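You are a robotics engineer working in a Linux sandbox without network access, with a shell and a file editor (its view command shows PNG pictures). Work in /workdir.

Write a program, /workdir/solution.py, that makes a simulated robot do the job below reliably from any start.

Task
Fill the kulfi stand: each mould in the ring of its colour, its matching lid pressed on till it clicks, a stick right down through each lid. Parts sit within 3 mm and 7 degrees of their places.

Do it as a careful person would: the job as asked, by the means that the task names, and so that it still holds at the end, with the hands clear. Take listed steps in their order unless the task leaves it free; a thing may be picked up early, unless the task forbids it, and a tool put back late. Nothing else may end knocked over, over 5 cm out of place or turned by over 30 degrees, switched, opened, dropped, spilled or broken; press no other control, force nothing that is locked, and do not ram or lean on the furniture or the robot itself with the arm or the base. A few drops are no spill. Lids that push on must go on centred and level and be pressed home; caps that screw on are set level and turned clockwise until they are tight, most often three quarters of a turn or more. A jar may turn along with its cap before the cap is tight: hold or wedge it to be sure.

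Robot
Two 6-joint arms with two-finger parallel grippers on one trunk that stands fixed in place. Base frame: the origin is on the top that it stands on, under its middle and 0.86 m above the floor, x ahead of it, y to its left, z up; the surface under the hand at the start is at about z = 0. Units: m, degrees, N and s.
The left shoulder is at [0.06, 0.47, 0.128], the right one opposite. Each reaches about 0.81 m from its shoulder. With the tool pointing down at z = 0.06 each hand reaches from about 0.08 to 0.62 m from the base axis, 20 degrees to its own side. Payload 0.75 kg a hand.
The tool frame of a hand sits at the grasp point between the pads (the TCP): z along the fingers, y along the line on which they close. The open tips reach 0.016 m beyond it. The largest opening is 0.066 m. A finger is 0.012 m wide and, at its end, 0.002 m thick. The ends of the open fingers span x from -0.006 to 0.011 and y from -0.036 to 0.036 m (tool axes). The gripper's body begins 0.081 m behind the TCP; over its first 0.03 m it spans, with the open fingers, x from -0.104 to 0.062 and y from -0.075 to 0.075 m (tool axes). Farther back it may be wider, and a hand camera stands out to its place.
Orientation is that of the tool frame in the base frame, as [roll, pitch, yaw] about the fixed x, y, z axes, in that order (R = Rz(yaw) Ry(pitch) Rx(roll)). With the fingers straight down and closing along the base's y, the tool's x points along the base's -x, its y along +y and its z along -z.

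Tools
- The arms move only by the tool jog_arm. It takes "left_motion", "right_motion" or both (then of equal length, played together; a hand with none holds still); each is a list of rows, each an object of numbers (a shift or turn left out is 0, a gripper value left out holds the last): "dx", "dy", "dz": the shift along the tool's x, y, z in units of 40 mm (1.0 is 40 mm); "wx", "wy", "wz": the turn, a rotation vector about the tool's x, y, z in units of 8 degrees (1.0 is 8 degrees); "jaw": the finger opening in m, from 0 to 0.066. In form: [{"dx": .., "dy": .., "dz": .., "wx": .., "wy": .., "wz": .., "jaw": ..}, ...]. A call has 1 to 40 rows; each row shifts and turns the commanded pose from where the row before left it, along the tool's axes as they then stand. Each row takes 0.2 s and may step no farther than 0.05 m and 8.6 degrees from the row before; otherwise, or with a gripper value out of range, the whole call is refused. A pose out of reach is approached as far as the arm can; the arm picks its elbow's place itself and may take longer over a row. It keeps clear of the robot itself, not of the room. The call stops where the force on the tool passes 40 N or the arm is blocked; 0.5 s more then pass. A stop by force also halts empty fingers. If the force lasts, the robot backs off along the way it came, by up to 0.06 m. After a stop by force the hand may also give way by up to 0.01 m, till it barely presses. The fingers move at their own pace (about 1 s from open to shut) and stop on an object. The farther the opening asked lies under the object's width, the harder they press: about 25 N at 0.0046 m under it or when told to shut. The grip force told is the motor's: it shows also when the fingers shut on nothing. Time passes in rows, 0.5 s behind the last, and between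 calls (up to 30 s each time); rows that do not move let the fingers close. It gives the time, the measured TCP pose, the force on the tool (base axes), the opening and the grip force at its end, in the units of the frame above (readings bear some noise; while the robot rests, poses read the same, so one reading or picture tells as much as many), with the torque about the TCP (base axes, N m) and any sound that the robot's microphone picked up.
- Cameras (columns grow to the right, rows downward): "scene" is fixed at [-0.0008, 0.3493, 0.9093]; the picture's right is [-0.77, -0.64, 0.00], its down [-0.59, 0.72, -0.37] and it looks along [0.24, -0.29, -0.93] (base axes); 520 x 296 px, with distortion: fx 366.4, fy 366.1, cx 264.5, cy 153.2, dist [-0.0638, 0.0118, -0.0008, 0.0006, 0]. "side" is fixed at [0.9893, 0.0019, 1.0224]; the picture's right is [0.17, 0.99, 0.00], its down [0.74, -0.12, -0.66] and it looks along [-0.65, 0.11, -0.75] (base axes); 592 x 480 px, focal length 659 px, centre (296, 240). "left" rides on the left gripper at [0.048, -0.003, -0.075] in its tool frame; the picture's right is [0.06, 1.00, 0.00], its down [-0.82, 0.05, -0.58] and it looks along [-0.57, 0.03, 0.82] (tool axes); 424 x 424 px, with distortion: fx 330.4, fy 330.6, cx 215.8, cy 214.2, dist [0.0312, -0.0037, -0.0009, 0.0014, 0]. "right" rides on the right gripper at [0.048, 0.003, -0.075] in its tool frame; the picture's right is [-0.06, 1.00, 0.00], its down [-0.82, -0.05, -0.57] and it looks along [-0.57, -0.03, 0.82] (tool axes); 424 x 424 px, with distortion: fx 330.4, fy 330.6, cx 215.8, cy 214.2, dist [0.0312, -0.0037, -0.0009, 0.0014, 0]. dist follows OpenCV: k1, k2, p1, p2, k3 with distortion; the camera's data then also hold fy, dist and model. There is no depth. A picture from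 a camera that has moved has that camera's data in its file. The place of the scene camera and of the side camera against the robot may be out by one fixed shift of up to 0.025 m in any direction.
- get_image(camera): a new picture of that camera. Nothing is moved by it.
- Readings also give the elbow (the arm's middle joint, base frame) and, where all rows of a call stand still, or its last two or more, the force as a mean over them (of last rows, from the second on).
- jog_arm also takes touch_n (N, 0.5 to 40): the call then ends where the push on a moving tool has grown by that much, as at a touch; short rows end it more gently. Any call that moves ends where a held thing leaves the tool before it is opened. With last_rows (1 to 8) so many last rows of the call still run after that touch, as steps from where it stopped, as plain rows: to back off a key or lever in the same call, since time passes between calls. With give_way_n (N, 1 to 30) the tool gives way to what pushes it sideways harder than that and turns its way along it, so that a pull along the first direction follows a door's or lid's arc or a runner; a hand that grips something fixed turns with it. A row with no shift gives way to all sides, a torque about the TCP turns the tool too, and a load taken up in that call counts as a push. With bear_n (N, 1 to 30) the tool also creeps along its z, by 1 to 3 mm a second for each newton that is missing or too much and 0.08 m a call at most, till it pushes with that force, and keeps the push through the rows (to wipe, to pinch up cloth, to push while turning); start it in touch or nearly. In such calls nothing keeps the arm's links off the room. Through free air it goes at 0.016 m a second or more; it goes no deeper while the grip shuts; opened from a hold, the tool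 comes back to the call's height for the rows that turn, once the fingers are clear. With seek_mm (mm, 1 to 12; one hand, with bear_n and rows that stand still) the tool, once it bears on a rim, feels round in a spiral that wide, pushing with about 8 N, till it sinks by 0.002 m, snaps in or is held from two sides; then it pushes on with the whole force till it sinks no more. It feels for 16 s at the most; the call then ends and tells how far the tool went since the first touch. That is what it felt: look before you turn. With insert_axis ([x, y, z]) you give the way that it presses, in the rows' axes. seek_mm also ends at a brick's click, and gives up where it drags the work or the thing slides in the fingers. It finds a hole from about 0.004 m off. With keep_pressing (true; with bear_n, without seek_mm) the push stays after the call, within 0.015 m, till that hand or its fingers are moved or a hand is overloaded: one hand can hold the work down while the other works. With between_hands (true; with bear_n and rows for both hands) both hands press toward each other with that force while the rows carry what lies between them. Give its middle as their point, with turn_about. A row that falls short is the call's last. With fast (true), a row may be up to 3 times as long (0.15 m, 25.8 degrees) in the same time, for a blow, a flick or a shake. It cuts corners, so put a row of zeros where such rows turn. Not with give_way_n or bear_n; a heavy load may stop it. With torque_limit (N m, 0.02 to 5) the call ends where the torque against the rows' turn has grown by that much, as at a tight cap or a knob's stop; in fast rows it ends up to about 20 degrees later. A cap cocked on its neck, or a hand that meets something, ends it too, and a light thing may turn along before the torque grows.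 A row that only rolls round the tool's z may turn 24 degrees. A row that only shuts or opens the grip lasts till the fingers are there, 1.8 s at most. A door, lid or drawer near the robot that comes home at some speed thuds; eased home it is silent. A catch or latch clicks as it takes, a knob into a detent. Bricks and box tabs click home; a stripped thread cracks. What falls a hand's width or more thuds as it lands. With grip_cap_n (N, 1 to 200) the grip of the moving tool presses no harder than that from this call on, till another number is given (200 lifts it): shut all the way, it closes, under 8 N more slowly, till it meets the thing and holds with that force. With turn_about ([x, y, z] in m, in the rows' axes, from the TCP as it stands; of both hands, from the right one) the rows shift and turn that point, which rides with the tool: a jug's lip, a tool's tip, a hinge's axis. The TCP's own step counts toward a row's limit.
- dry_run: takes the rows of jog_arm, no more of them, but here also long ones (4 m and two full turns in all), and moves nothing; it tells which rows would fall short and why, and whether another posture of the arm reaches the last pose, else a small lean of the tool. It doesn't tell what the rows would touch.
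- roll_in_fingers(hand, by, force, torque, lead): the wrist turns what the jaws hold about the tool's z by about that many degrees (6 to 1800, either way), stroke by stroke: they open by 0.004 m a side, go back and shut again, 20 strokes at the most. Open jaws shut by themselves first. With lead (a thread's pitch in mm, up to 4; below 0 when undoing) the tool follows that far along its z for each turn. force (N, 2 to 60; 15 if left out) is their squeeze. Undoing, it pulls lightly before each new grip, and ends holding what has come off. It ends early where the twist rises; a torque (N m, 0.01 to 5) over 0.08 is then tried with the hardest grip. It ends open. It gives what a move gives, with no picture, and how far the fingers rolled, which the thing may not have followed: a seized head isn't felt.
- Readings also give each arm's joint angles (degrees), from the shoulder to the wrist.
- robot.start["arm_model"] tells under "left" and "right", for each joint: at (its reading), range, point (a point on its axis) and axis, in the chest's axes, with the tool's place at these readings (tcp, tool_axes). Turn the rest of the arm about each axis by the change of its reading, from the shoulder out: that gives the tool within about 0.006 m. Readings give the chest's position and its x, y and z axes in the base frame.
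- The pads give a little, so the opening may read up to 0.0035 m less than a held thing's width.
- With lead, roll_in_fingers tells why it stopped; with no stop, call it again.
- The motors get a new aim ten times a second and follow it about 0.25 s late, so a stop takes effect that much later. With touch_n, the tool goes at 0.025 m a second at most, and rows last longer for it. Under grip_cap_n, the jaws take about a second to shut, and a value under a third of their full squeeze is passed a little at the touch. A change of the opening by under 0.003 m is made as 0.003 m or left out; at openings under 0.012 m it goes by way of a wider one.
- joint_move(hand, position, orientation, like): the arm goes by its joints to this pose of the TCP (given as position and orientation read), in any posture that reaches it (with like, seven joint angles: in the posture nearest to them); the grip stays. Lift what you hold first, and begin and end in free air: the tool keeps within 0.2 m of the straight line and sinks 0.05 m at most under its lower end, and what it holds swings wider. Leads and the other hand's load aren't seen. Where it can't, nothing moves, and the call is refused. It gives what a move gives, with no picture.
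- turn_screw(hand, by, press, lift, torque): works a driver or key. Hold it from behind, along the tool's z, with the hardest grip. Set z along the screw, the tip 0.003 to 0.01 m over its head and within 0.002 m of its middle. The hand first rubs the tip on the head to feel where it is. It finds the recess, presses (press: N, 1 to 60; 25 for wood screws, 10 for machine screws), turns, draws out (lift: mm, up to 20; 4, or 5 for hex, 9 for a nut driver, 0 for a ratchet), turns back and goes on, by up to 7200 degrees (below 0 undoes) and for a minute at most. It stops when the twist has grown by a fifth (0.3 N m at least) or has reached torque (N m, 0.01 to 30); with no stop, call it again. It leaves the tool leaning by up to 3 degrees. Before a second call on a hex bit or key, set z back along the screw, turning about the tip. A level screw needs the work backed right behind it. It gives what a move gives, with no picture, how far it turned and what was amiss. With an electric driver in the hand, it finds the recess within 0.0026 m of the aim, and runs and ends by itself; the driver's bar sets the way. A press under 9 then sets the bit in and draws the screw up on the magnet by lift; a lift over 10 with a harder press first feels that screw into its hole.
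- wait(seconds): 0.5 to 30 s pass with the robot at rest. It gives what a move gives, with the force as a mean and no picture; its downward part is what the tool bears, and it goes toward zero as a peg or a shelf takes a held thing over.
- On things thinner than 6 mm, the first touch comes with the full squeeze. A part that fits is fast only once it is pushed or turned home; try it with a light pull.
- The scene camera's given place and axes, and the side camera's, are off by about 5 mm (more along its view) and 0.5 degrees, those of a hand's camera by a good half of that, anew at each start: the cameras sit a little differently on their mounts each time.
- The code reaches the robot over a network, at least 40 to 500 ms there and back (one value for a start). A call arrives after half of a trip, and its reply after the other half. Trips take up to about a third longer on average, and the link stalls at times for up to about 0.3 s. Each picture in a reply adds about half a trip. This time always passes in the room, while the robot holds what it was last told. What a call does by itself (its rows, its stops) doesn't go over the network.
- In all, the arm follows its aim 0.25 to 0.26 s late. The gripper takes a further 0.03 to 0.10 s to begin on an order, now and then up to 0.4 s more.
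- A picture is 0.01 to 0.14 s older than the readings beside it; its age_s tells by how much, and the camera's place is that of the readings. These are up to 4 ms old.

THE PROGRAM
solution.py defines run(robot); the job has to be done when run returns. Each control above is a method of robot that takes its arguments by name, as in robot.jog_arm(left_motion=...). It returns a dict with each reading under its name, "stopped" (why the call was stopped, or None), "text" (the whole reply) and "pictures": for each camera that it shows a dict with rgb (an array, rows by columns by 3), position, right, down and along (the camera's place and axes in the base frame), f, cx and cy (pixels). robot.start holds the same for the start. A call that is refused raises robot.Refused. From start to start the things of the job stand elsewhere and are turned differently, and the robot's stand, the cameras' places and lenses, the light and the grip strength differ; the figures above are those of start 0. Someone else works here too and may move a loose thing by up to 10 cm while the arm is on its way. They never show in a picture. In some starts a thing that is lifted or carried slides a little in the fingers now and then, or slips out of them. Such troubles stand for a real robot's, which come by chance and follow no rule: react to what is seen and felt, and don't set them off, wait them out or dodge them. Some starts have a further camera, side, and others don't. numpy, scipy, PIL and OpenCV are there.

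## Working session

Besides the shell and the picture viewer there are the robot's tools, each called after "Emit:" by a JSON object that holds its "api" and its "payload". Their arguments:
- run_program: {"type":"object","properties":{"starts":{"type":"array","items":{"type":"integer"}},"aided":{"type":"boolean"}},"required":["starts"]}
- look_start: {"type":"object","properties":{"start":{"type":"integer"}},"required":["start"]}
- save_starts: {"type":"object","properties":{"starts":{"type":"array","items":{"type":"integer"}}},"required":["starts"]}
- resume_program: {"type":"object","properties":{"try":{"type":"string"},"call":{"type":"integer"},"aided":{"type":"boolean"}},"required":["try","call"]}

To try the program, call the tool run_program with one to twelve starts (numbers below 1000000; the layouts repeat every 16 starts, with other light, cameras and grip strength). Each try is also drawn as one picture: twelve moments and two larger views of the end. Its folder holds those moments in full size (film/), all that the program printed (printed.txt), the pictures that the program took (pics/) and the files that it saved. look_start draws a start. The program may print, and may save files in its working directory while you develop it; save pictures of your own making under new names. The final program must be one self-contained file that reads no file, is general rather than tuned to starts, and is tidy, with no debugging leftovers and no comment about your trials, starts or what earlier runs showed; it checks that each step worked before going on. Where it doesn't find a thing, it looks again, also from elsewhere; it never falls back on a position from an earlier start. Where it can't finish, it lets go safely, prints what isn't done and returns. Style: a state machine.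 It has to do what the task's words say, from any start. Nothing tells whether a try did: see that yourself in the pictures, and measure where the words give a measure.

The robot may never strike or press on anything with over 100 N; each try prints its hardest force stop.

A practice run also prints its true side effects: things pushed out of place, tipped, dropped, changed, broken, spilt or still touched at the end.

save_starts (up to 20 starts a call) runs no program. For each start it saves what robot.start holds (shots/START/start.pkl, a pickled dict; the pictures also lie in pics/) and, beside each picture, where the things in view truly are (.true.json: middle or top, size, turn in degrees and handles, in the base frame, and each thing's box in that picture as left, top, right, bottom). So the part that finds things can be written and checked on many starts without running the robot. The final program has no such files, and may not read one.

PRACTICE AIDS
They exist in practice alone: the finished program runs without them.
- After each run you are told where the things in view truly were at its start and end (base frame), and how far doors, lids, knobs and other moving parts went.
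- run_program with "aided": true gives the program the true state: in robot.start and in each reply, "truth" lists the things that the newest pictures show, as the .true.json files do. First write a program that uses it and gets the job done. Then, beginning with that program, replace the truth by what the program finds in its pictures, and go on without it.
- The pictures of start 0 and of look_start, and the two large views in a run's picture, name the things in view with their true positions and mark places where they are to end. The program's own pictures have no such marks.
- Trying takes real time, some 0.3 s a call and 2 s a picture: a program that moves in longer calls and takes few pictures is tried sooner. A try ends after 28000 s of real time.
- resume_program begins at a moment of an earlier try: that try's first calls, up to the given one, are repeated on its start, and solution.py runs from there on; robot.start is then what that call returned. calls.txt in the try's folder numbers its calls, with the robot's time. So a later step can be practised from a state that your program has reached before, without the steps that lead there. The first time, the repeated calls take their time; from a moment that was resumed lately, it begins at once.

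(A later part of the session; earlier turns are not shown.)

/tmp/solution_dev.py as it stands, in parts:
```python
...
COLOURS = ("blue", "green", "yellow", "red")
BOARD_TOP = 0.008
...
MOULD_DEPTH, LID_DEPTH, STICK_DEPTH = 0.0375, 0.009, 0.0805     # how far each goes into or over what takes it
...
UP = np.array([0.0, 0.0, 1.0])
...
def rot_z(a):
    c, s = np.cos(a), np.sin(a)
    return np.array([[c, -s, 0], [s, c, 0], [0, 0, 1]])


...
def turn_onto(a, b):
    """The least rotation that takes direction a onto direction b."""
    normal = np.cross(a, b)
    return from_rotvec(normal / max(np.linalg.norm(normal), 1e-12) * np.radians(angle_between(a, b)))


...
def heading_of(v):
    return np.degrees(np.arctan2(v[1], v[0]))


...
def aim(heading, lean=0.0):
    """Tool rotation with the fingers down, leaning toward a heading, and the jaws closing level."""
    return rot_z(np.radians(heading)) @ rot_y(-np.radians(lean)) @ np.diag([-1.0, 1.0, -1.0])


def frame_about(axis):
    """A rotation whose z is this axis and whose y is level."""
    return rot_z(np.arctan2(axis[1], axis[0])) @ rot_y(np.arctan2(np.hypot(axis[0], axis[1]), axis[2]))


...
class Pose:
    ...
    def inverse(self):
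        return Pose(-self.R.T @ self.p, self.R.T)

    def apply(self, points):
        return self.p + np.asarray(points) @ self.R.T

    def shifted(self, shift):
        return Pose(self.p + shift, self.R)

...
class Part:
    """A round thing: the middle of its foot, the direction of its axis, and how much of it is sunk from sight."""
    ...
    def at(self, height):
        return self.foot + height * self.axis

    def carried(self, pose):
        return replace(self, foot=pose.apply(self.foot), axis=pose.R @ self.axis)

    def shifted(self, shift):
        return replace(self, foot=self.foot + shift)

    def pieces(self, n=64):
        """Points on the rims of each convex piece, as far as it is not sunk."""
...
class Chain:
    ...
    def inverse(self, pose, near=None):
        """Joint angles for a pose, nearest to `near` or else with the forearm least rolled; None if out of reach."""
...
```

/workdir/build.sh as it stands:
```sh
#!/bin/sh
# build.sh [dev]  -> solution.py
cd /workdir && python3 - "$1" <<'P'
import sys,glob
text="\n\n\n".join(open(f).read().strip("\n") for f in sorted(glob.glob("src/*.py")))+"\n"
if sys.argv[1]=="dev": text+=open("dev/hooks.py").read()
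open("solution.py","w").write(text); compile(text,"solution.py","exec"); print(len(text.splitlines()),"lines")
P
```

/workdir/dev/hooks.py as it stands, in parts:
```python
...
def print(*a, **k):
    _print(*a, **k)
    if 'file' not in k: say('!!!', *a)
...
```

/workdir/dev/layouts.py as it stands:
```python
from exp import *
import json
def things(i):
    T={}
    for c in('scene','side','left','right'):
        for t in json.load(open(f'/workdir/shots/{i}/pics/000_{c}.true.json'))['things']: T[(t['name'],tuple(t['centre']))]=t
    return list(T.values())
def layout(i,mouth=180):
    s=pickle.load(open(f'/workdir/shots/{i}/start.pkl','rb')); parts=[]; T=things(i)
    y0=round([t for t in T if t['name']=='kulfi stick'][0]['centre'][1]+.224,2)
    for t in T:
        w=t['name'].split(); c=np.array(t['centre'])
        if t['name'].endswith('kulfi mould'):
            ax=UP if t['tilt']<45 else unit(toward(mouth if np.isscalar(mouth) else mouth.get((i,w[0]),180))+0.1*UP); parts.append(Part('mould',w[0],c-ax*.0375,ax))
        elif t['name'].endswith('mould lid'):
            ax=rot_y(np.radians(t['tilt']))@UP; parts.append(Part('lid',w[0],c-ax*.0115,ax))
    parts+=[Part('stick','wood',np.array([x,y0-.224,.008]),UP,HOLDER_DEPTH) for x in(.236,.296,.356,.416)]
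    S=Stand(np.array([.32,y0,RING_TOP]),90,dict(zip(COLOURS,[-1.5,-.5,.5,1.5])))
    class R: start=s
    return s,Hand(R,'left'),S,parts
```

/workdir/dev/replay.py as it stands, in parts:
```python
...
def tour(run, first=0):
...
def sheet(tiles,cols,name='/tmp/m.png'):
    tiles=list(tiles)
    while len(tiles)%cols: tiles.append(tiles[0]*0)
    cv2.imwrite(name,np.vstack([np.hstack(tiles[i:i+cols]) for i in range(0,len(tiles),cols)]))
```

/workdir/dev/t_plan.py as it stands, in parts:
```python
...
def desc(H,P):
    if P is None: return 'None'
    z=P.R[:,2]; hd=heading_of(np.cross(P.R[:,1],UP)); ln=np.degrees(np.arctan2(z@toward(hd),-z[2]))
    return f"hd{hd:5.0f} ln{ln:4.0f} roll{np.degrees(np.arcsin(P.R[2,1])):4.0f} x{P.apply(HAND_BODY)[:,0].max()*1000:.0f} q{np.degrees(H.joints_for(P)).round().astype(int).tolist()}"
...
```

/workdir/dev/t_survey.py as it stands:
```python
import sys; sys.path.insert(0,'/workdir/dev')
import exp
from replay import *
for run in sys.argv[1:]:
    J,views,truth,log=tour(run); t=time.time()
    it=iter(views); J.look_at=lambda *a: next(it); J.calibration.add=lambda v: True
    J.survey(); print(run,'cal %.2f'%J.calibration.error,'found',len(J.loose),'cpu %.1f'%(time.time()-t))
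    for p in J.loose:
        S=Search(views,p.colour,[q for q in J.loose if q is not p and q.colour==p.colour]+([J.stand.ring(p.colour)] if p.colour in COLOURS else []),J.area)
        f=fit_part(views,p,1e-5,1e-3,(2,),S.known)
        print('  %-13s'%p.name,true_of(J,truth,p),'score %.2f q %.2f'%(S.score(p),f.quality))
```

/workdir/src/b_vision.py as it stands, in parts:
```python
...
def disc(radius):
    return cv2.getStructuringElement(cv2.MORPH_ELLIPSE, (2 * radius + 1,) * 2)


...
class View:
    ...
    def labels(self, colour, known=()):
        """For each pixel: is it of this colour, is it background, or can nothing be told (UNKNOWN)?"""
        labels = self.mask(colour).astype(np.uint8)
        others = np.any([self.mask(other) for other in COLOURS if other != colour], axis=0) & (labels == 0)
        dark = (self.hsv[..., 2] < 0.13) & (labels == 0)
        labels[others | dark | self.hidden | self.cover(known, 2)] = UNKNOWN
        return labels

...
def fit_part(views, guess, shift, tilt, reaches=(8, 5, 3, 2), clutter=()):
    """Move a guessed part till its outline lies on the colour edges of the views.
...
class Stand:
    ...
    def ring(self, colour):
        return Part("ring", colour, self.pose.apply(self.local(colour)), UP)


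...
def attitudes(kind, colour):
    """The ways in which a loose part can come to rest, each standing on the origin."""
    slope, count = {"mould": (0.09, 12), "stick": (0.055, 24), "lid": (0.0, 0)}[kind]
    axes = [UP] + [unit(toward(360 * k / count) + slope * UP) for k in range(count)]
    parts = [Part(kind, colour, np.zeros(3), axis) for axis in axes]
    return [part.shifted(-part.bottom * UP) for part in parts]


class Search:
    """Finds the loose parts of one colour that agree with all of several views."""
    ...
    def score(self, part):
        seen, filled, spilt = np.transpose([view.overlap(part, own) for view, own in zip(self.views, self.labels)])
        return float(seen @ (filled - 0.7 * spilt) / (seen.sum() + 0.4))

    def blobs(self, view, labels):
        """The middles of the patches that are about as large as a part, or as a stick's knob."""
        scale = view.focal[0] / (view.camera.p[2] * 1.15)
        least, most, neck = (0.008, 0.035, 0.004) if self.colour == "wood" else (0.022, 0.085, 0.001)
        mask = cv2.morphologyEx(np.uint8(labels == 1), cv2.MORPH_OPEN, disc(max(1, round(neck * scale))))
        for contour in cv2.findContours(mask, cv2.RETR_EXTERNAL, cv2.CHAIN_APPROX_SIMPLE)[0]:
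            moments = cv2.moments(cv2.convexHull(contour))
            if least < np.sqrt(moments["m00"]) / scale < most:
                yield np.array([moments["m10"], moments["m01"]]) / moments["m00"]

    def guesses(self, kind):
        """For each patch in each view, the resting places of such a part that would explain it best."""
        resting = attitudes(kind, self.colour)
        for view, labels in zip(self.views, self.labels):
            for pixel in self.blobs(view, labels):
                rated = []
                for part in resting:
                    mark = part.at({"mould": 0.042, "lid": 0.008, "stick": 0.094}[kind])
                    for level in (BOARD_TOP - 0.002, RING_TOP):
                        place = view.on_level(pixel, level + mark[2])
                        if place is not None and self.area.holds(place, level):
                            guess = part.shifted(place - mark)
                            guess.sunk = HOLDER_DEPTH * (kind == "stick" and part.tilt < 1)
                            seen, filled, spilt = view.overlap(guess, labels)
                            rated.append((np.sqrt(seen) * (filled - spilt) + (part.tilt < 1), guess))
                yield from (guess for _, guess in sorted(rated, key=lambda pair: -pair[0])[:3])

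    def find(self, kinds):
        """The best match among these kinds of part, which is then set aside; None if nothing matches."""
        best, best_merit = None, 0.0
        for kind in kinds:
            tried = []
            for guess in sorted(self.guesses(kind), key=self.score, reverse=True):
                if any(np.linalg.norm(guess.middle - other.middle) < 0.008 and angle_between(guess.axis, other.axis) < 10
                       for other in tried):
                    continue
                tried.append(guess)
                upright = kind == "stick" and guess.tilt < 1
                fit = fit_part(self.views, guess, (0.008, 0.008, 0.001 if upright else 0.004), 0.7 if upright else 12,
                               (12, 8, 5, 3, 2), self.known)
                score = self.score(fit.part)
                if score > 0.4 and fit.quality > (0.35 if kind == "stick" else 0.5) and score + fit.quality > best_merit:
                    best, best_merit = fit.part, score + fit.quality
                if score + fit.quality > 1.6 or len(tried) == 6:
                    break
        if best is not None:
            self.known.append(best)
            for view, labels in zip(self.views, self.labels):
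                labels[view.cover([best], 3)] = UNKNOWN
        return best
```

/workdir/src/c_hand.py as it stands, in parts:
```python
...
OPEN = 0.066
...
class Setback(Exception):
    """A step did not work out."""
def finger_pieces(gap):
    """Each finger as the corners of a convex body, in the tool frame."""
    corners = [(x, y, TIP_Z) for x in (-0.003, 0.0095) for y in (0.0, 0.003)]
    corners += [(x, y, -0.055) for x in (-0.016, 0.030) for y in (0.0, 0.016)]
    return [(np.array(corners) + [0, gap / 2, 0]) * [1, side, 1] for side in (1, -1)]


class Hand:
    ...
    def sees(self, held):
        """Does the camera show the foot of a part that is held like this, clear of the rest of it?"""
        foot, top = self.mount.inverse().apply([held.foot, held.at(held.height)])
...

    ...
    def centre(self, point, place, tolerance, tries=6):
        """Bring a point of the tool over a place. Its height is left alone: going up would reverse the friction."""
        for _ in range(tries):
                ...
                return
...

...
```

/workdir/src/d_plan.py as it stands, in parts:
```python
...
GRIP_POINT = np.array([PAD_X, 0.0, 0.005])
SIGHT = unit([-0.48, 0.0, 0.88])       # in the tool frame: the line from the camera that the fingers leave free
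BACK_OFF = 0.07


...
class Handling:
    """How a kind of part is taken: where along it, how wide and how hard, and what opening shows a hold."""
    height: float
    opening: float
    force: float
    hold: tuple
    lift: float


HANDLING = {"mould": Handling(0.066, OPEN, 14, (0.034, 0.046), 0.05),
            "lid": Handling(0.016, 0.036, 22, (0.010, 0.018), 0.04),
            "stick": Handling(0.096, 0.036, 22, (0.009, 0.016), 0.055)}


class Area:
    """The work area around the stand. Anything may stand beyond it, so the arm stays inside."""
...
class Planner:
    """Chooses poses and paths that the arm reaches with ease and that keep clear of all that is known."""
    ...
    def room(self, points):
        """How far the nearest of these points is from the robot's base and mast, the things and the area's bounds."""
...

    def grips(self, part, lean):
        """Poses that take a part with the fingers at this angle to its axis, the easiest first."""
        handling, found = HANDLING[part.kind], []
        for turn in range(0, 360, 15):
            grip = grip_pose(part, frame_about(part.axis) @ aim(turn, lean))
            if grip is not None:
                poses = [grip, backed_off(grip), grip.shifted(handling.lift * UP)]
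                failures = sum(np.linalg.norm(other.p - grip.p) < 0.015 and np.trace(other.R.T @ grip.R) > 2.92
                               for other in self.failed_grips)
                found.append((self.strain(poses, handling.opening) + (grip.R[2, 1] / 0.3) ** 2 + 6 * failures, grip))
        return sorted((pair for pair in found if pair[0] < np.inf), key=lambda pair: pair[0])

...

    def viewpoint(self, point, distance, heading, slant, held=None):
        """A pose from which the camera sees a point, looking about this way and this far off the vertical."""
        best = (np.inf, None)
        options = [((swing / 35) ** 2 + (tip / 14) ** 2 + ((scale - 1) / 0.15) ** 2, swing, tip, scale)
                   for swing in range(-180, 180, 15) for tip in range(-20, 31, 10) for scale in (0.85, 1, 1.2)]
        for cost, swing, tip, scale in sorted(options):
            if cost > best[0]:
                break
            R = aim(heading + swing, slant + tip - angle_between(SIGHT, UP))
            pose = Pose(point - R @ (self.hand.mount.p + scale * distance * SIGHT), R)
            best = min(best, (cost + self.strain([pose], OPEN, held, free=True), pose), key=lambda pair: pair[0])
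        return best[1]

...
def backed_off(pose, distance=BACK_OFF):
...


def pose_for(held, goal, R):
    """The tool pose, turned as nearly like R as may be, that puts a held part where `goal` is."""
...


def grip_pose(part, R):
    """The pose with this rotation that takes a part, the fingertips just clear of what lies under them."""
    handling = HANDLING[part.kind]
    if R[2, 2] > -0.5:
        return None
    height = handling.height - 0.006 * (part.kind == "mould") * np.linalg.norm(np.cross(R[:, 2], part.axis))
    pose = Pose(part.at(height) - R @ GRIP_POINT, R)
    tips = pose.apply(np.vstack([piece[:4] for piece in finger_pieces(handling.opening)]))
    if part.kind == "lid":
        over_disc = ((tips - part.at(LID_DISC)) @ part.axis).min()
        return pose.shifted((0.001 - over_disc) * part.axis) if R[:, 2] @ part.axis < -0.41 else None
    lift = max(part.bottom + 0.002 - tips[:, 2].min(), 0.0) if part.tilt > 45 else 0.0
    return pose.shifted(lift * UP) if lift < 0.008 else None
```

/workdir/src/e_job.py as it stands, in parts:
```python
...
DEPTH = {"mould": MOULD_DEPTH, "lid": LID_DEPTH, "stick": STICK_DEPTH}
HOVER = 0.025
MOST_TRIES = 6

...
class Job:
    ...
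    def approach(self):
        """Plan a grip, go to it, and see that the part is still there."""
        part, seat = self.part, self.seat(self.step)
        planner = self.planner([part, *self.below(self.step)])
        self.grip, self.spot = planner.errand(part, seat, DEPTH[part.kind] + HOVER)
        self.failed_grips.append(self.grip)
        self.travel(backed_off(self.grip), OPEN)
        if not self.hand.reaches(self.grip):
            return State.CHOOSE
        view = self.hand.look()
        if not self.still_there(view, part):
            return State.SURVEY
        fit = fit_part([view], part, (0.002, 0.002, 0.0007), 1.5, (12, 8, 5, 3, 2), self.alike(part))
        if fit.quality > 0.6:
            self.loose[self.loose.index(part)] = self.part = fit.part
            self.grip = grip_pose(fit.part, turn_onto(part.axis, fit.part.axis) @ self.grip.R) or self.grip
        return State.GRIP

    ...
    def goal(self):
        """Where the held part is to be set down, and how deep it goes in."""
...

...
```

View /tmp/m.png

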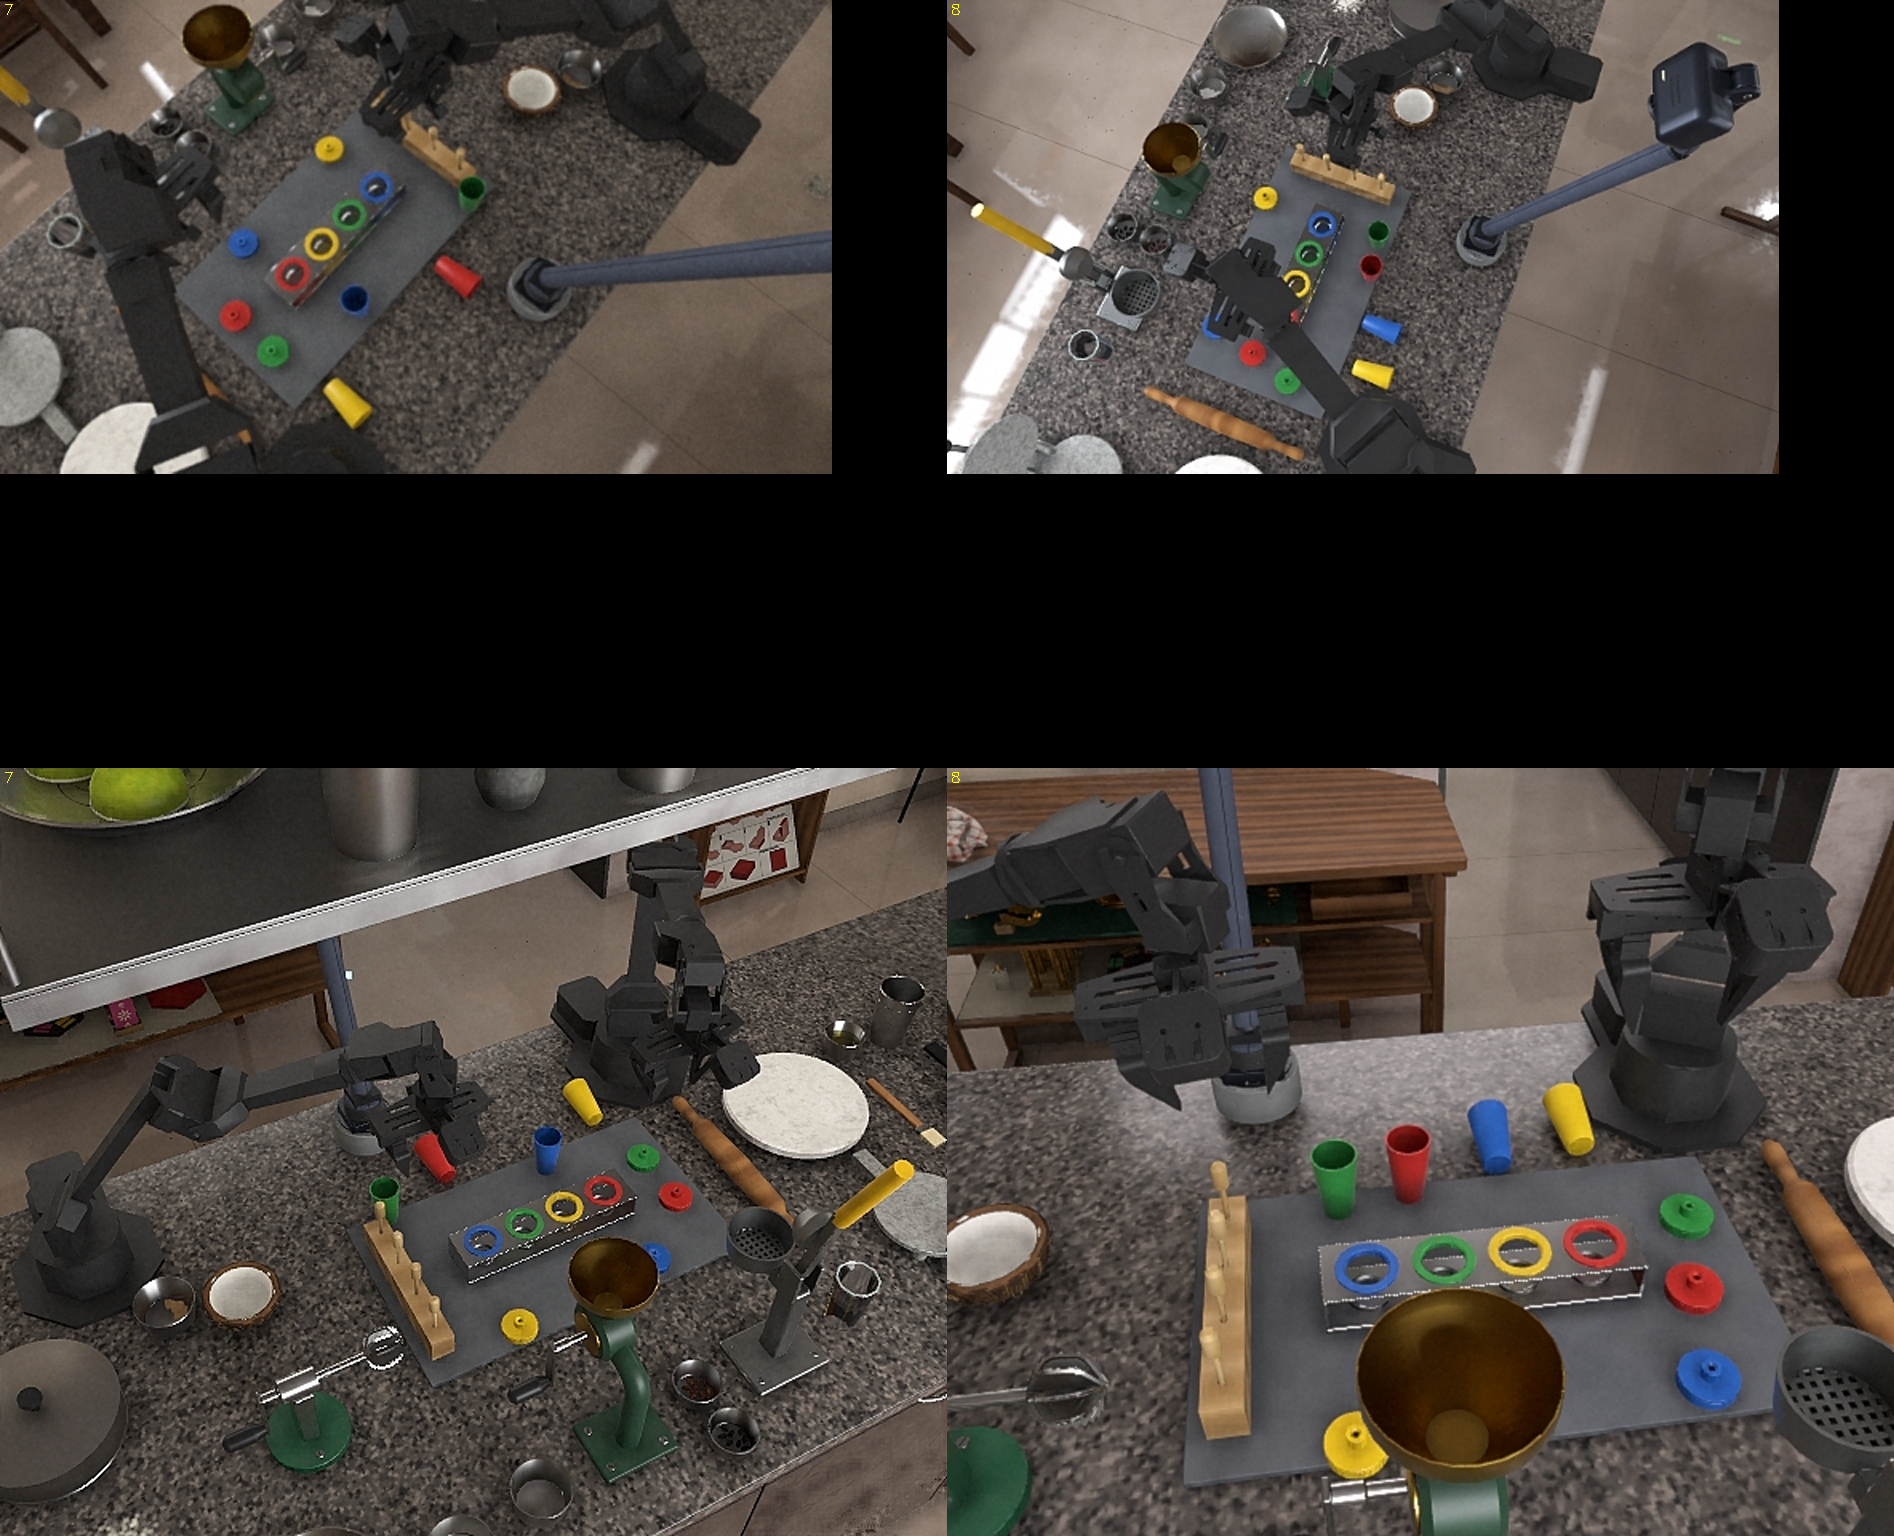

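```bash
cd /workdir && python3 - <<'P'
s=open('src/d_plan.py').read()
old=s[s.index("    def grips(self, part, lean):"):s.index("    def viewpoint(self")]
new='''    def grips(self, part, lean, height=None):
        """Poses that take a part with the fingers at this angle to its axis, the easiest first."""
        handling, found = HANDLING[part.kind], []
        for turn in range(0, 360, 15):
            grip = grip_pose(part, frame_about(part.axis) @ aim(turn, lean), height or handling.height)
            if grip is not None:
                poses = [grip, backed_off(grip), grip.shifted(handling.lift * UP)]
                failures = sum(np.linalg.norm(other.p - grip.p) < 0.015 and np.trace(other.R.T @ grip.R) > 2.92
                               for other in self.failed_grips)
                found.append((self.strain(poses, handling.opening) + (grip.R[2, 1] / 0.3) ** 2 + 6 * failures, grip))
        return sorted((pair for pair in found if pair[0] < np.inf), key=lambda pair: pair[0])

    def release(self, held, goal, rise):
        """The easiest pose that sets a held part down as `goal`, coming from `rise` above, and its cost."""
        upright = turn_onto(held.axis, UP)
        poses = [pose_for(held, goal, frame_about(goal.axis) @ rot_z(np.radians(turn)) @ upright)
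                 for turn in range(0, 360, 15)]
        costs = [self.strain([pose, pose.shifted(rise * UP), backed_off(pose, 0.04)], HANDLING[held.kind].opening)
                 + (pose.R[2, 1] / 0.3) ** 2 if pose.R[2, 2] < 0.05 else np.inf for pose in poses]
        return min(costs), poses[int(np.argmin(costs))]

    def transfer(self, part, goal, rise, leans=range(-100, 101, 5)):
        """The grip that best serves to bring a part to its seat, with its cost; no grip if there is none."""
        best = (np.inf, None)
        for lean in sorted(leans, key=abs):
            cost = (lean / 40) ** 2
            if cost > best[0]:
                break
            for strain, grip in self.grips(part, lean)[:1]:
                held = part.carried(grip.inverse())
                blind = goal.sunk > 0 and not self.hand.sees(held)
                cost += strain + self.release(held, goal, rise)[0] + blind * (20 if part.kind == "stick" else 2)
                best = min(best, (cost, grip), key=lambda pair: pair[0])
        return best

    def errand(self, part, seat, rise):
        """A grip for a part; and, where no grip serves its seat well, a spot to lay it down on for a second grip."""
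        cost, grip = self.transfer(part, seat, rise)
        if cost > (10 if part.kind == "mould" else 16):
            firsts = [(strain + 40 * abs(height - HANDLING[part.kind].height), first)
                      for height in HANDLING[part.kind].heights for lean in range(-130, 131, 10)
                      for strain, first in self.grips(part, lean, height)[:1]]
            spots = [(self.transfer(spot, seat, rise, range(-60, 61, 20))[0], spot) for spot in self.spots(part)]
            for strain, first in sorted(firsts, key=lambda pair: pair[0])[:4]:
                for onward, spot in sorted(spots, key=lambda pair: pair[0]):
                    if max(strain, onward, self.release(part.carried(first.inverse()), spot, HOVER)[0]) < min(cost, 30):
                        return first, spot
        if grip is None:
            raise Setback(f"the {part.name} cannot be reached")
        return grip, None

    def spots(self, part):
        """A part, lying or standing as it does now, at the roomiest places on the board."""
        lying = part.tilt > 45 and part.kind != "lid"
        places = [self.area.pose.apply([x, y, BOARD_TOP]) for x in (-0.095, 0.095) for y in np.arange(-0.15, 0.2, 0.05)]
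        places.sort(key=lambda place: 0.05 * place[0] - min(self.room(place[None] + 0.02 * UP), 0.06))
        spots = [resting.shifted(place - resting.middle * [1, 1, 0]) for place in places[:3]
                 for resting in attitudes(part.kind, part.colour) if (resting.tilt > 45) == lying]
        return [spot for spot in spots[::2 if part.kind == "stick" else 1] if self.room(np.vstack(spot.pieces(10))) > 0.01]

'''
s=s.replace(old,new)
s=s.replace('''def grip_pose(part, R):
    """The pose with this rotation that takes a part, the fingertips just clear of what lies under them."""
    handling = HANDLING[part.kind]
    if R[2, 2] > -0.5:
        return None
    height = handling.height - 0.006 * (part.kind == "mould") * np.linalg.norm(np.cross(R[:, 2], part.axis))
    pose = Pose(part.at(height) - R @ GRIP_POINT, R)
    tips = pose.apply(np.vstack([piece[:4] for piece in finger_pieces(handling.opening)]))
''','''def grip_pose(part, R, height):
    """The pose with this rotation that takes a part at this height, the fingertips just clear of what is under them."""
    if R[2, 2] > -0.5:
        return None
    height -= 0.006 * (part.kind == "mould") * np.linalg.norm(np.cross(R[:, 2], part.axis))
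    pose = Pose(part.at(height) - R @ GRIP_POINT, R)
    tips = pose.apply(np.vstack([piece[:4] for piece in finger_pieces(HANDLING[part.kind].opening)]))
''')
s=s.replace('''    height: float
    opening: float
    force: float
    hold: tuple
    lift: float


HANDLING = {"mould": Handling(0.066, OPEN, 14, (0.034, 0.046), 0.05),
            "lid": Handling(0.016, 0.036, 22, (0.010, 0.018), 0.04),
            "stick": Handling(0.096, 0.036, 22, (0.009, 0.016), 0.055)}
''','''    heights: tuple      # the first for putting it in place, the others only for moving it to a better spot
    opening: float
    force: float
    hold: tuple
    lift: float

    @property
    def height(self):
        return self.heights[0]


HANDLING = {"mould": Handling((0.066, 0.045, 0.03, 0.018), OPEN, 14, (0.027, 0.046), 0.05),
            "lid": Handling((0.016,), 0.036, 22, (0.010, 0.018), 0.04),
            "stick": Handling((0.096,), 0.036, 22, (0.009, 0.016), 0.055)}
''')
s=s.replace("BACK_OFF = 0.07\n","BACK_OFF, HOVER = 0.07, 0.025\n")
open('src/d_plan.py','w').write(s)
s=open('src/e_job.py').read()
s=s.replace("HOVER = 0.025\n","")
s=s.replace("""            self.grip = grip_pose(fit.part, turn_onto(part.axis, fit.part.axis) @ self.grip.R) or self.grip
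""","""            self.grip = pose_for(part.carried(self.grip.inverse()), fit.part, self.grip.R)
""")
open('src/e_job.py','w').write(s)
P
cd dev; sed -i 's/p.kind==.mould. and cost>=9/p.kind=="mould" and cost>10/' t_plan.py; (python3 t_plan.py 0 7 > /tmp/p1.txt 2>&1 &  python3 t_plan.py 8 2 > /tmp/p2.txt 2>&1; wait); cat /tmp/p1.txt /tmp/p2.txt | grep -v 'lid\|stick'
```

```text
layout 0
     relay hd   -2 ln -27 roll  15 x264 q[55, -1, 141, 13, 68, 49] (array([225., 150.,  27.]), -120, 'hd   61 ln  51 roll -15 x237 q[84, 35, 91, -35, 93, 163]')
  yellow mould [133. 318.  18.] t 84 c 14.6 hd  178 ln   6 roll -15 x183 q[72, -10, 146, 1, 60, -109] -> hd    0 ln  90 roll  -0 x233 q[77, 25, 143, 77, -87, -11] 7.2s
layout 7
  red mould    [120.  70.  18.] t 84 c  6.1 hd    2 ln  25 roll -15 x159 q[97, 14, 117, -39, 44, 129] -> hd -150 ln -60 roll  -0 x305 q[71, 14, 126, -62, 75, -42] 1.0s
     relay hd  178 ln  37 roll -15 x314 q[41, 4, 138, 12, 75, -143] (array([225., 100.,  27.]), -120, 'hd   61 ln  51 roll -15 x237 q[85, 43, 75, -35, 100, 159]')
  yellow mould [120. 344.  18.] t 84 c  inf None -> None 6.5s
layout 8
     relay hd  178 ln  37 roll -15 x309 q[42, 4, 138, 13, 75, -142] (array([225., 150.,  27.]), -120, 'hd   61 ln  51 roll -15 x237 q[84, 35, 91, -35, 93, 163]')
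  yellow mould [115. 339.  19.] t 84 c  inf None -> None 7.0s
  blue mould   [130. 248.  18.] t 84 c  3.5 hd   -0 ln  49 roll   0 x110 q[116, 8, 143, -48, 66, 151] -> hd -150 ln -35 roll   0 x337 q[70, 26, 88, -36, 76, -68] 1.0s
layout 2
  green mould  [138.  58.  18.] t 84 c  8.0 hd    2 ln  25 roll -15 x177 q[94, 16, 115, -38, 44, 126] -> hd -165 ln -60 roll  -0 x282 q[76, 18, 117, -67, 70, -48] 0.9s
```

```bash
cd /workdir/dev && cat > t_spot.py <<'P'
from layouts import *
exec(open('t_plan.py').read().split("RISE=")[0].split("import time")[1])
for i in (7,0):
    s,H,S,parts=layout(i); A=Area(S); holders=[p.foot for p in parts if p.kind=='stick']
    p=[q for q in parts if q.name=='yellow mould'][0]
    rest=[q for q in parts if q.kind!='mould']+[Part('mould',c,S.ring(c).foot*[1,1,0]+.0175*UP,UP,MOULD_DEPTH) for c in COLOURS if c!='yellow']
    Pl=Planner(H,A,rest,holders); goal=Part('mould','yellow',S.ring('yellow').foot*[1,1,0]+.0175*UP,UP,MOULD_DEPTH)
    out=[]
    for x in (.225,.13):
      for y in S.centre[1]+np.array([-.1,0,.1]):
        for r in attitudes('mould','yellow')[1:]:
            sp=r.shifted(np.array([x,y,BOARD_TOP if x>.2 else 0])-r.middle*[1,1,0])
            c,G=Pl.transfer(sp,goal,.0625,(-50,-40,-30,30,40,50))
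            if G is not None: out.append((c,x,y,heading_of(sp.axis),desc(H,G)))
    for o in sorted(out)[:10]: print(i,'%.1f %.3f %.2f %4.0f %s'%o)
P
python3 t_spot.py
```

```text
7 2.2 0.225 0.15 -120 hd   60 ln  55 roll   0 x253 q[82, 41, 83, -31, 102, 148]
7 2.2 0.225 0.25 -120 hd   60 ln  55 roll   0 x253 q[80, 27, 111, -32, 90, 154]
7 2.4 0.225 0.25 -150 hd   30 ln  55 roll   0 x210 q[90, 17, 128, -47, 76, 150]
7 2.8 0.225 0.15  180 hd   -0 ln  55 roll   0 x191 q[95, 18, 127, -65, 64, 141]
7 2.9 0.130 0.15  -60 hd  120 ln  45 roll   0 x270 q[72, 39, 83, 8, 103, -170]
7 2.9 0.225 0.25  180 hd   -0 ln  55 roll   0 x191 q[97, 6, 148, -67, 62, 151]
7 2.9 0.225 0.05 -150 hd   30 ln  45 roll   0 x232 q[88, 40, 78, -39, 87, 129]
7 3.0 0.130 0.25 -150 hd   30 ln  45 roll   0 x137 q[104, 14, 129, -32, 75, 153]
7 3.0 0.225 0.05  120 hd  -60 ln  55 roll   0 x253 q[75, 11, 140, 27, -27, -16]
7 3.1 0.130 0.15  180 hd   -0 ln  45 roll   0 x121 q[107, 16, 124, -48, 66, 138]
0 2.2 0.225 0.20 -120 hd   60 ln  55 roll   0 x253 q[81, 33, 98, -31, 96, 151]
0 2.3 0.225 0.30 -120 hd   60 ln  55 roll   0 x253 q[78, 20, 122, -33, 85, 156]
0 2.5 0.225 0.30 -150 hd   30 ln  55 roll   0 x210 q[90, 11, 139, -48, 73, 153]
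0 2.7 0.225 0.10  180 hd   -0 ln  55 roll   0 x191 q[94, 24, 116, -63, 66, 135]
0 2.8 0.225 0.10  120 hd  -60 ln  55 roll   0 x253 q[71, 5, 149, 18, -30, -9]
0 2.8 0.130 0.30 -120 hd   60 ln  45 roll   0 x166 q[92, 14, 128, -19, 80, 163]
0 2.9 0.225 0.20  180 hd   -0 ln  55 roll   0 x191 q[96, 12, 138, -66, 63, 146]
0 2.9 0.130 0.30 -150 hd   30 ln  45 roll   0 x137 q[106, 7, 139, -31, 72, 156]
0 3.0 0.225 0.20 -150 hd   30 ln  45 roll   0 x232 q[87, 18, 119, -41, 73, 140]
0 3.1 0.130 0.20  180 hd   -0 ln  45 roll   0 x121 q[110, 10, 134, -48, 64, 143]
```

```bash
cd /workdir && sed -i 's/self.transfer(spot, seat, rise, range(-60, 61, 20))/self.transfer(spot, seat, rise, (0, -35, 35, -50, 50, -65, 65))/' src/d_plan.py && cd dev && (python3 t_survey.py 009_start12 011_start0 011_start12 > /tmp/p1.txt 2>&1 & python3 t_survey.py 010_start12 011_start1 011_start2 > /tmp/p2.txt 2>&1; wait); cat /tmp/p1.txt /tmp/p2.txt | cut -c1-110
```

```text
009_start12 cal 0.15 found 12 cpu 23.9
  blue mould    err [0.29 0.6  1.39] tilt 0/0 score 0.91 q 0.99
  blue lid      err [ 0.71 -0.65  0.48] tilt 1/0 score 0.92 q 0.79
  green mould   err [-1.46  1.01  1.65] tilt 1/0 score 0.76 q 1.00
  green lid     err [1.46 0.42 1.46] tilt 2/0 score 0.87 q 0.81
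  yellow mould  err [0.94 0.96 1.76] tilt 0/0 score 0.79 q 0.97
  yellow lid    err [-0.69 -1.21 -0.33] tilt 2/0 score 0.90 q 0.87
  red mould     err [-0.58  0.79  1.47] tilt 1/0 score 0.86 q 1.00
  red lid       err [ 1.45 -0.29  0.98] tilt 1/0 score 0.88 q 0.90
  stick         err [ 0.09 -2.93 -1.66] tilt 0/1 score 0.66 q 0.82
  stick         err [-0.47 -1.4  -1.42] tilt 0/1 score 0.65 q 0.68
  stick         err [-0.71  0.33 -0.59] tilt 0/1 score 0.64 q 0.70
  stick         err [-0.74  0.07 -0.8 ] tilt 0/1 score 0.64 q 0.68
011_start0 cal 0.19 found 11 cpu 37.5
  blue mould    err [-0.49 -1.45  1.72] tilt 0/0 score 0.85 q 0.97
  blue lid      err [-0.67  0.77  0.58] tilt 2/0 score 0.91 q 0.77
  green lid     err [-2.46 -0.69  0.87] tilt 1/0 score 0.88 q 0.87
  green mould   err [ 1.23 -1.27  0.27] tilt 0/0 score 0.74 q 0.74
  yellow lid    err [1.17 1.63 0.27] tilt 16/16 score 0.90 q 0.89
  yellow mould  err [-1.43 -2.61  2.12] tilt 83/85 score 0.74 q 0.65
  red mould     err [ 0.74 -1.18  1.09] tilt 1/0 score 0.86 q 0.96
  red lid       err [-2.23  0.58  0.27] tilt 1/0 score 0.89 q 0.88
  stick         err [ 3.78  0.19 -1.62] tilt 0/1 score 0.65 q 0.82
  stick         err [ 2.88 -1.65 -0.85] tilt 0/1 score 0.67 q 0.70
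  stick         err [ 3.1  -0.49 -1.15] tilt 0/1 score 0.65 q 0.68
011_start12 cal 0.16 found 12 cpu 15.5
  blue mould    err [0.28 0.64 1.4 ] tilt 1/0 score 0.92 q 0.99
  blue lid      err [ 0.73 -0.78  0.42] tilt 1/0 score 0.92 q 0.81
  green mould   err [-1.73  0.86  1.25] tilt 1/0 score 0.76 q 1.00
  green lid     err [1.51 0.39 1.23] tilt 2/0 score 0.87 q 0.83
  yellow mould  err [1.14 0.94 1.67] tilt 0/0 score 0.79 q 0.98
  yellow lid    err [-0.75 -1.31 -0.45] tilt 1/0 score 0.90 q 0.86
  red mould     err [-0.61  0.89  1.47] tilt 1/0 score 0.86 q 1.00
  red lid       err [ 1.47 -0.19  0.67] tilt 1/0 score 0.89 q 0.91
  stick         err [-0.07 -2.95 -1.65] tilt 0/1 score 0.66 q 0.82
  stick         err [-0.55 -1.39 -1.42] tilt 0/1 score 0.66 q 0.71
  stick         err [-0.82 -0.   -0.91] tilt 0/1 score 0.65 q 0.68
  stick         err [-0.98  0.22 -0.75] tilt 0/1 score 0.65 q 0.68
010_start12 cal 0.17 found 12 cpu 23.9
  blue mould    err [0.19 0.6  1.04] tilt 0/0 score 0.91 q 0.99
  blue lid      err [ 0.73 -0.72  0.47] tilt 1/0 score 0.92 q 0.83
  green mould   err [-1.85  0.84  1.05] tilt 1/0 score 0.76 q 0.98
  green lid     err [1.51 0.47 1.41] tilt 2/0 score 0.87 q 0.82
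  yellow mould  err [0.9  1.03 1.76] tilt 0/0 score 0.80 q 0.98
  yellow lid    err [-0.83 -1.17 -0.28] tilt 2/0 score 0.90 q 0.86
  red mould     err [-0.72  0.78  1.19] tilt 1/0 score 0.86 q 1.00
  red lid       err [ 1.44 -0.21  0.89] tilt 1/0 score 0.88 q 0.89
  stick         err [ 0.23 -3.19 -1.76] tilt 0/1 score 0.66 q 0.80
  stick         err [-0.92  0.   -0.83] tilt 0/1 score 0.66 q 0.72
  stick         err [-0.49 -1.59 -1.61] tilt 0/1 score 0.66 q 0.71
  stick         err [-0.84 -0.33 -1.07] tilt 0/1 score 0.64 q 0.71
011_start1 cal 0.25 found 11 cpu 21.9
  blue mould    err [0.99 1.93 0.71] tilt 0/0 score 0.91 q 0.97
  blue lid      err [ 1.7  -3.68  0.94] tilt 15/16 score 0.68 q 0.98
  green lid     err [4.72 1.67 1.11] tilt 1/0 score 0.87 q 0.89
  green mould   err [-3.02  2.   -0.03] tilt 1/0 score 0.78 q 0.88
  yellow lid    err [-2.96 -2.91 -0.37] tilt 3/0 score 0.89 q 0.90
  yellow mould  err [3.11 2.19 1.01] tilt 0/0 score 0.73 q 0.98
  red mould     err [-1.66  2.81  0.68] tilt 0/0 score 0.89 q 0.97
  red lid       err [ 5.27 -0.49  1.6 ] tilt 2/0 score 0.87 q 0.95
  stick         err [-3.48 -3.51 -1.65] tilt 0/1 score 0.64 q 0.82
  stick         err [-4.44  0.62 -1.29] tilt 0/1 score 0.67 q 0.70
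  stick         err [-3.97 -0.12 -1.18] tilt 0/1 score 0.66 q 0.68
011_start2 cal 0.17 found 12 cpu 19.9
  blue mould    err [0.4  2.5  1.51] tilt 0/0 score 0.88 q 0.98
  blue lid      err [ 2.51 -2.43 -0.03] tilt 1/0 score 0.91 q 0.96
  green mould   err [-2.72  3.72  1.38] tilt 84/85 score 0.84 q 0.98
  green lid     err [3.48 1.18 1.37] tilt 2/0 score 0.87 q 0.85
  yellow lid    err [-1.28 -2.68 -0.06] tilt 1/0 score 0.91 q 0.84
  yellow mould  err [2.95 2.34 2.45] tilt 0/0 score 0.64 q 0.96
  red mould     err [-0.95  1.65  1.23] tilt 0/0 score 0.88 q 0.96
  red lid       err [ 3.49 -0.46  0.9 ] tilt 1/0 score 0.87 q 0.92
  stick         err [-2.4  -2.09 -1.46] tilt 0/1 score 0.65 q 0.78
  stick         err [-3.    0.21 -0.96] tilt 0/1 score 0.65 q 0.65
  stick         err [-2.48 -1.73 -1.65] tilt 0/1 score 0.63 q 0.65
  stick         err [-3.31  1.12 -0.99] tilt 0/1 score 0.63 q 0.58
```

```bash
cd /workdir/dev && cat > t_miss.py <<'P'
import sys; sys.path.insert(0,'/workdir/dev')
from replay import *
J,views,truth,log=tour(sys.argv[1])
S=Search(views,'wood',[],J.area)
while (p:=S.find({'stick'})): print(p.foot*1000,p.tilt)
found=list(S.known)
gs=sorted(S.guesses('stick'),key=S.score,reverse=True)
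for g in gs[:14]:
    upright=g.tilt<1
    fit=fit_part(views,g,(0.008, 0.008, 0.001 if upright else 0.004), 0.7 if upright else 12,(12,8,5,3,2),S.known)
    print('guess',g.middle*1000,round(g.tilt),'%.2f'%S.score(g),'->',fit.part.middle*1000,'%.2f q%.2f'%(S.score(fit.part),fit.quality))
tiles=[]
for v in views[5:]:
    im=v.rgb[...,::-1].astype(np.uint8).copy(); tiles.append(im)
for v in views[5:]:
    tiles.append(np.dstack([v.labels('wood')*120]*3).astype(np.uint8))
sheet(tiles,4)
P
python3 t_miss.py 011_start1
```

```text
[403.92 -36.78   6.35] 0.1525954999931102
[223.25 -33.72   6.71] 0.22791149487857662
[283.87 -33.41   6.82] 0.3467307717767547
guess [438.16 -79.86  11.46] 87 0.42 -> [437.6  -77.58  11.85] 0.45 q0.25
guess [407.86  -6.7   11.46] 87 0.37 -> [405.76  -1.43  12.58] 0.34 q0.27
guess [189.65 346.    60.  ] 0 0.32 -> [193.1  329.54  60.11] 0.38 q0.26
guess [213.28 -17.16  11.46] 87 0.30 -> [221.45 -16.95  12.19] 0.40 q0.23
guess [291.8  -27.5   11.46] 87 0.29 -> [293.53 -19.23  12.1 ] 0.47 q0.32
guess [242.18 353.23  11.46] 87 0.28 -> [248.08 349.58   9.98] 0.23 q0.09
guess [180.67 347.43  11.46] 87 0.26 -> [182.46 354.17  11.09] 0.25 q0.07
guess [249.85 307.49  11.46] 87 0.25 -> [253.39 319.     5.5 ] 0.26 q0.10
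guess [256.68 327.61  11.46] 87 0.25 -> [254.08 326.43   6.93] 0.25 q0.11
guess [197.25 294.68  11.46] 87 0.25 -> [210.93 290.73  13.69] 0.32 q0.11
guess [251.61 339.37  11.46] 87 0.24 -> [249.69 344.65   6.77] 0.26 q0.13
guess [402.95  -2.36  60.  ] 0 0.22 -> [400.42   4.64  59.9 ] 0.34 q0.19
guess [236.26  36.64  60.  ] 0 0.20 -> [240.2   37.12  60.08] 0.22 q0.05
guess [178.44 329.73  11.46] 87 0.20 -> [174.01 325.24   9.53] 0.20 q0.09
```

View /tmp/m.png

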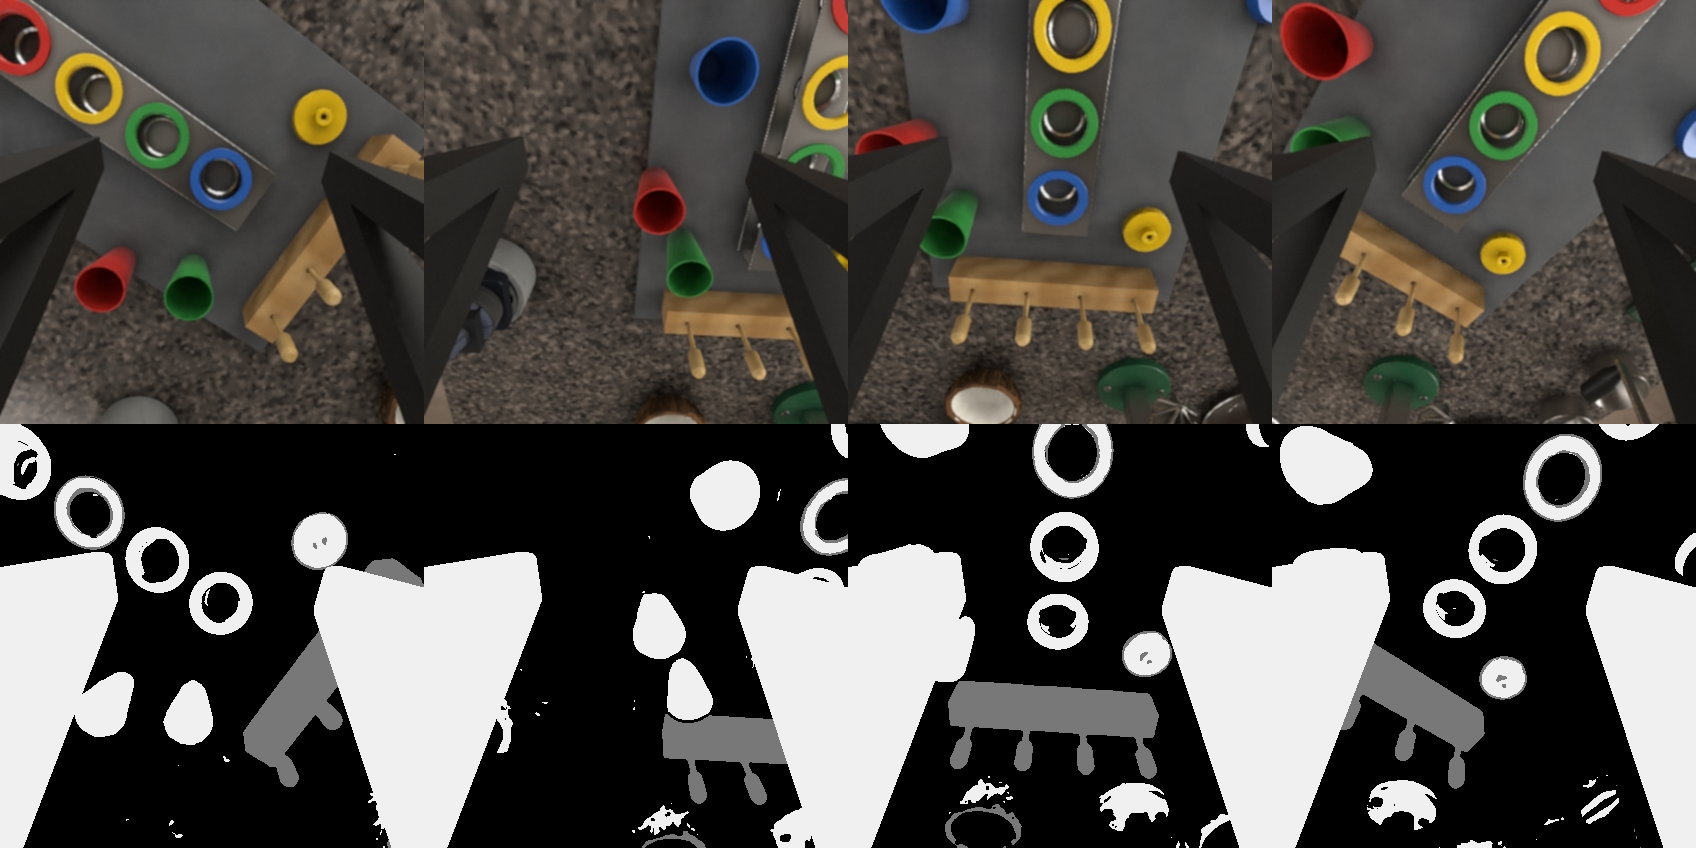

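```bash
cd /workdir && python3 - <<'P'
s=open('src/b_vision.py').read()
old=s[s.index("        least, most, neck = "):s.index("    def guesses(self, kind):")]
new='''        least, most, necks = (0.008, 0.035, (0.004, 0.0055)) if self.colour == "wood" else (0.022, 0.085, (0.001,))
        middles = []
        for neck in necks:
            mask = cv2.morphologyEx(np.uint8(labels == 1), cv2.MORPH_OPEN, disc(max(1, round(neck * scale))))
            for contour in cv2.findContours(mask, cv2.RETR_EXTERNAL, cv2.CHAIN_APPROX_SIMPLE)[0]:
                moments = cv2.moments(cv2.convexHull(contour))
                if least < np.sqrt(moments["m00"]) / scale < most:
                    middle = np.array([moments["m10"], moments["m01"]]) / moments["m00"]
                    middles += [] if any(np.linalg.norm(middle - other) < 4 for other in middles) else [middle]
        return middles

'''
s=s.replace(old,new)
s=s.replace('''if score > 0.4 and fit.quality > (0.35 if kind == "stick" else 0.5) and score + fit.quality > best_merit:''','''if min(score, fit.quality) > 0.45 and score + fit.quality > best_merit:''')
s=s.replace("if score + fit.quality > 1.6 or len(tried) == 6:",'''if score + fit.quality > (1.25 if kind == "stick" else 1.6) or len(tried) == 6:''')
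open('src/b_vision.py','w').write(s)
P
cd dev && (python3 t_survey.py 011_start0  > /tmp/p1.txt 2>&1 & python3 t_survey.py 011_start1 > /tmp/p2.txt 2>&1; wait); cat /tmp/p1.txt /tmp/p2.txt | cut -c1-110 | grep 'cal\|stick'; cd ..; ./build.sh dev
```

```text
011_start0 cal 0.19 found 12 cpu 30.2
  stick         err [ 3.46 -0.77 -1.68] tilt 0/1 score 0.65 q 0.71
  stick         err [ 3.78  0.19 -1.62] tilt 0/1 score 0.65 q 0.82
  stick         err [ 3.13 -0.49 -1.13] tilt 0/1 score 0.65 q 0.68
  stick         err [ 2.87 -1.66 -0.86] tilt 0/1 score 0.67 q 0.70
011_start1 cal 0.25 found 12 cpu 15.7
  stick         err [-3.99 -0.14 -1.19] tilt 0/1 score 0.66 q 0.68
  stick         err [-3.76 -2.15 -1.72] tilt 0/1 score 0.64 q 0.69
  stick         err [-4.44  0.62 -1.29] tilt 0/1 score 0.67 q 0.70
  stick         err [-3.43 -3.61 -1.68] tilt 0/1 score 0.64 q 0.80
1525 lines
```

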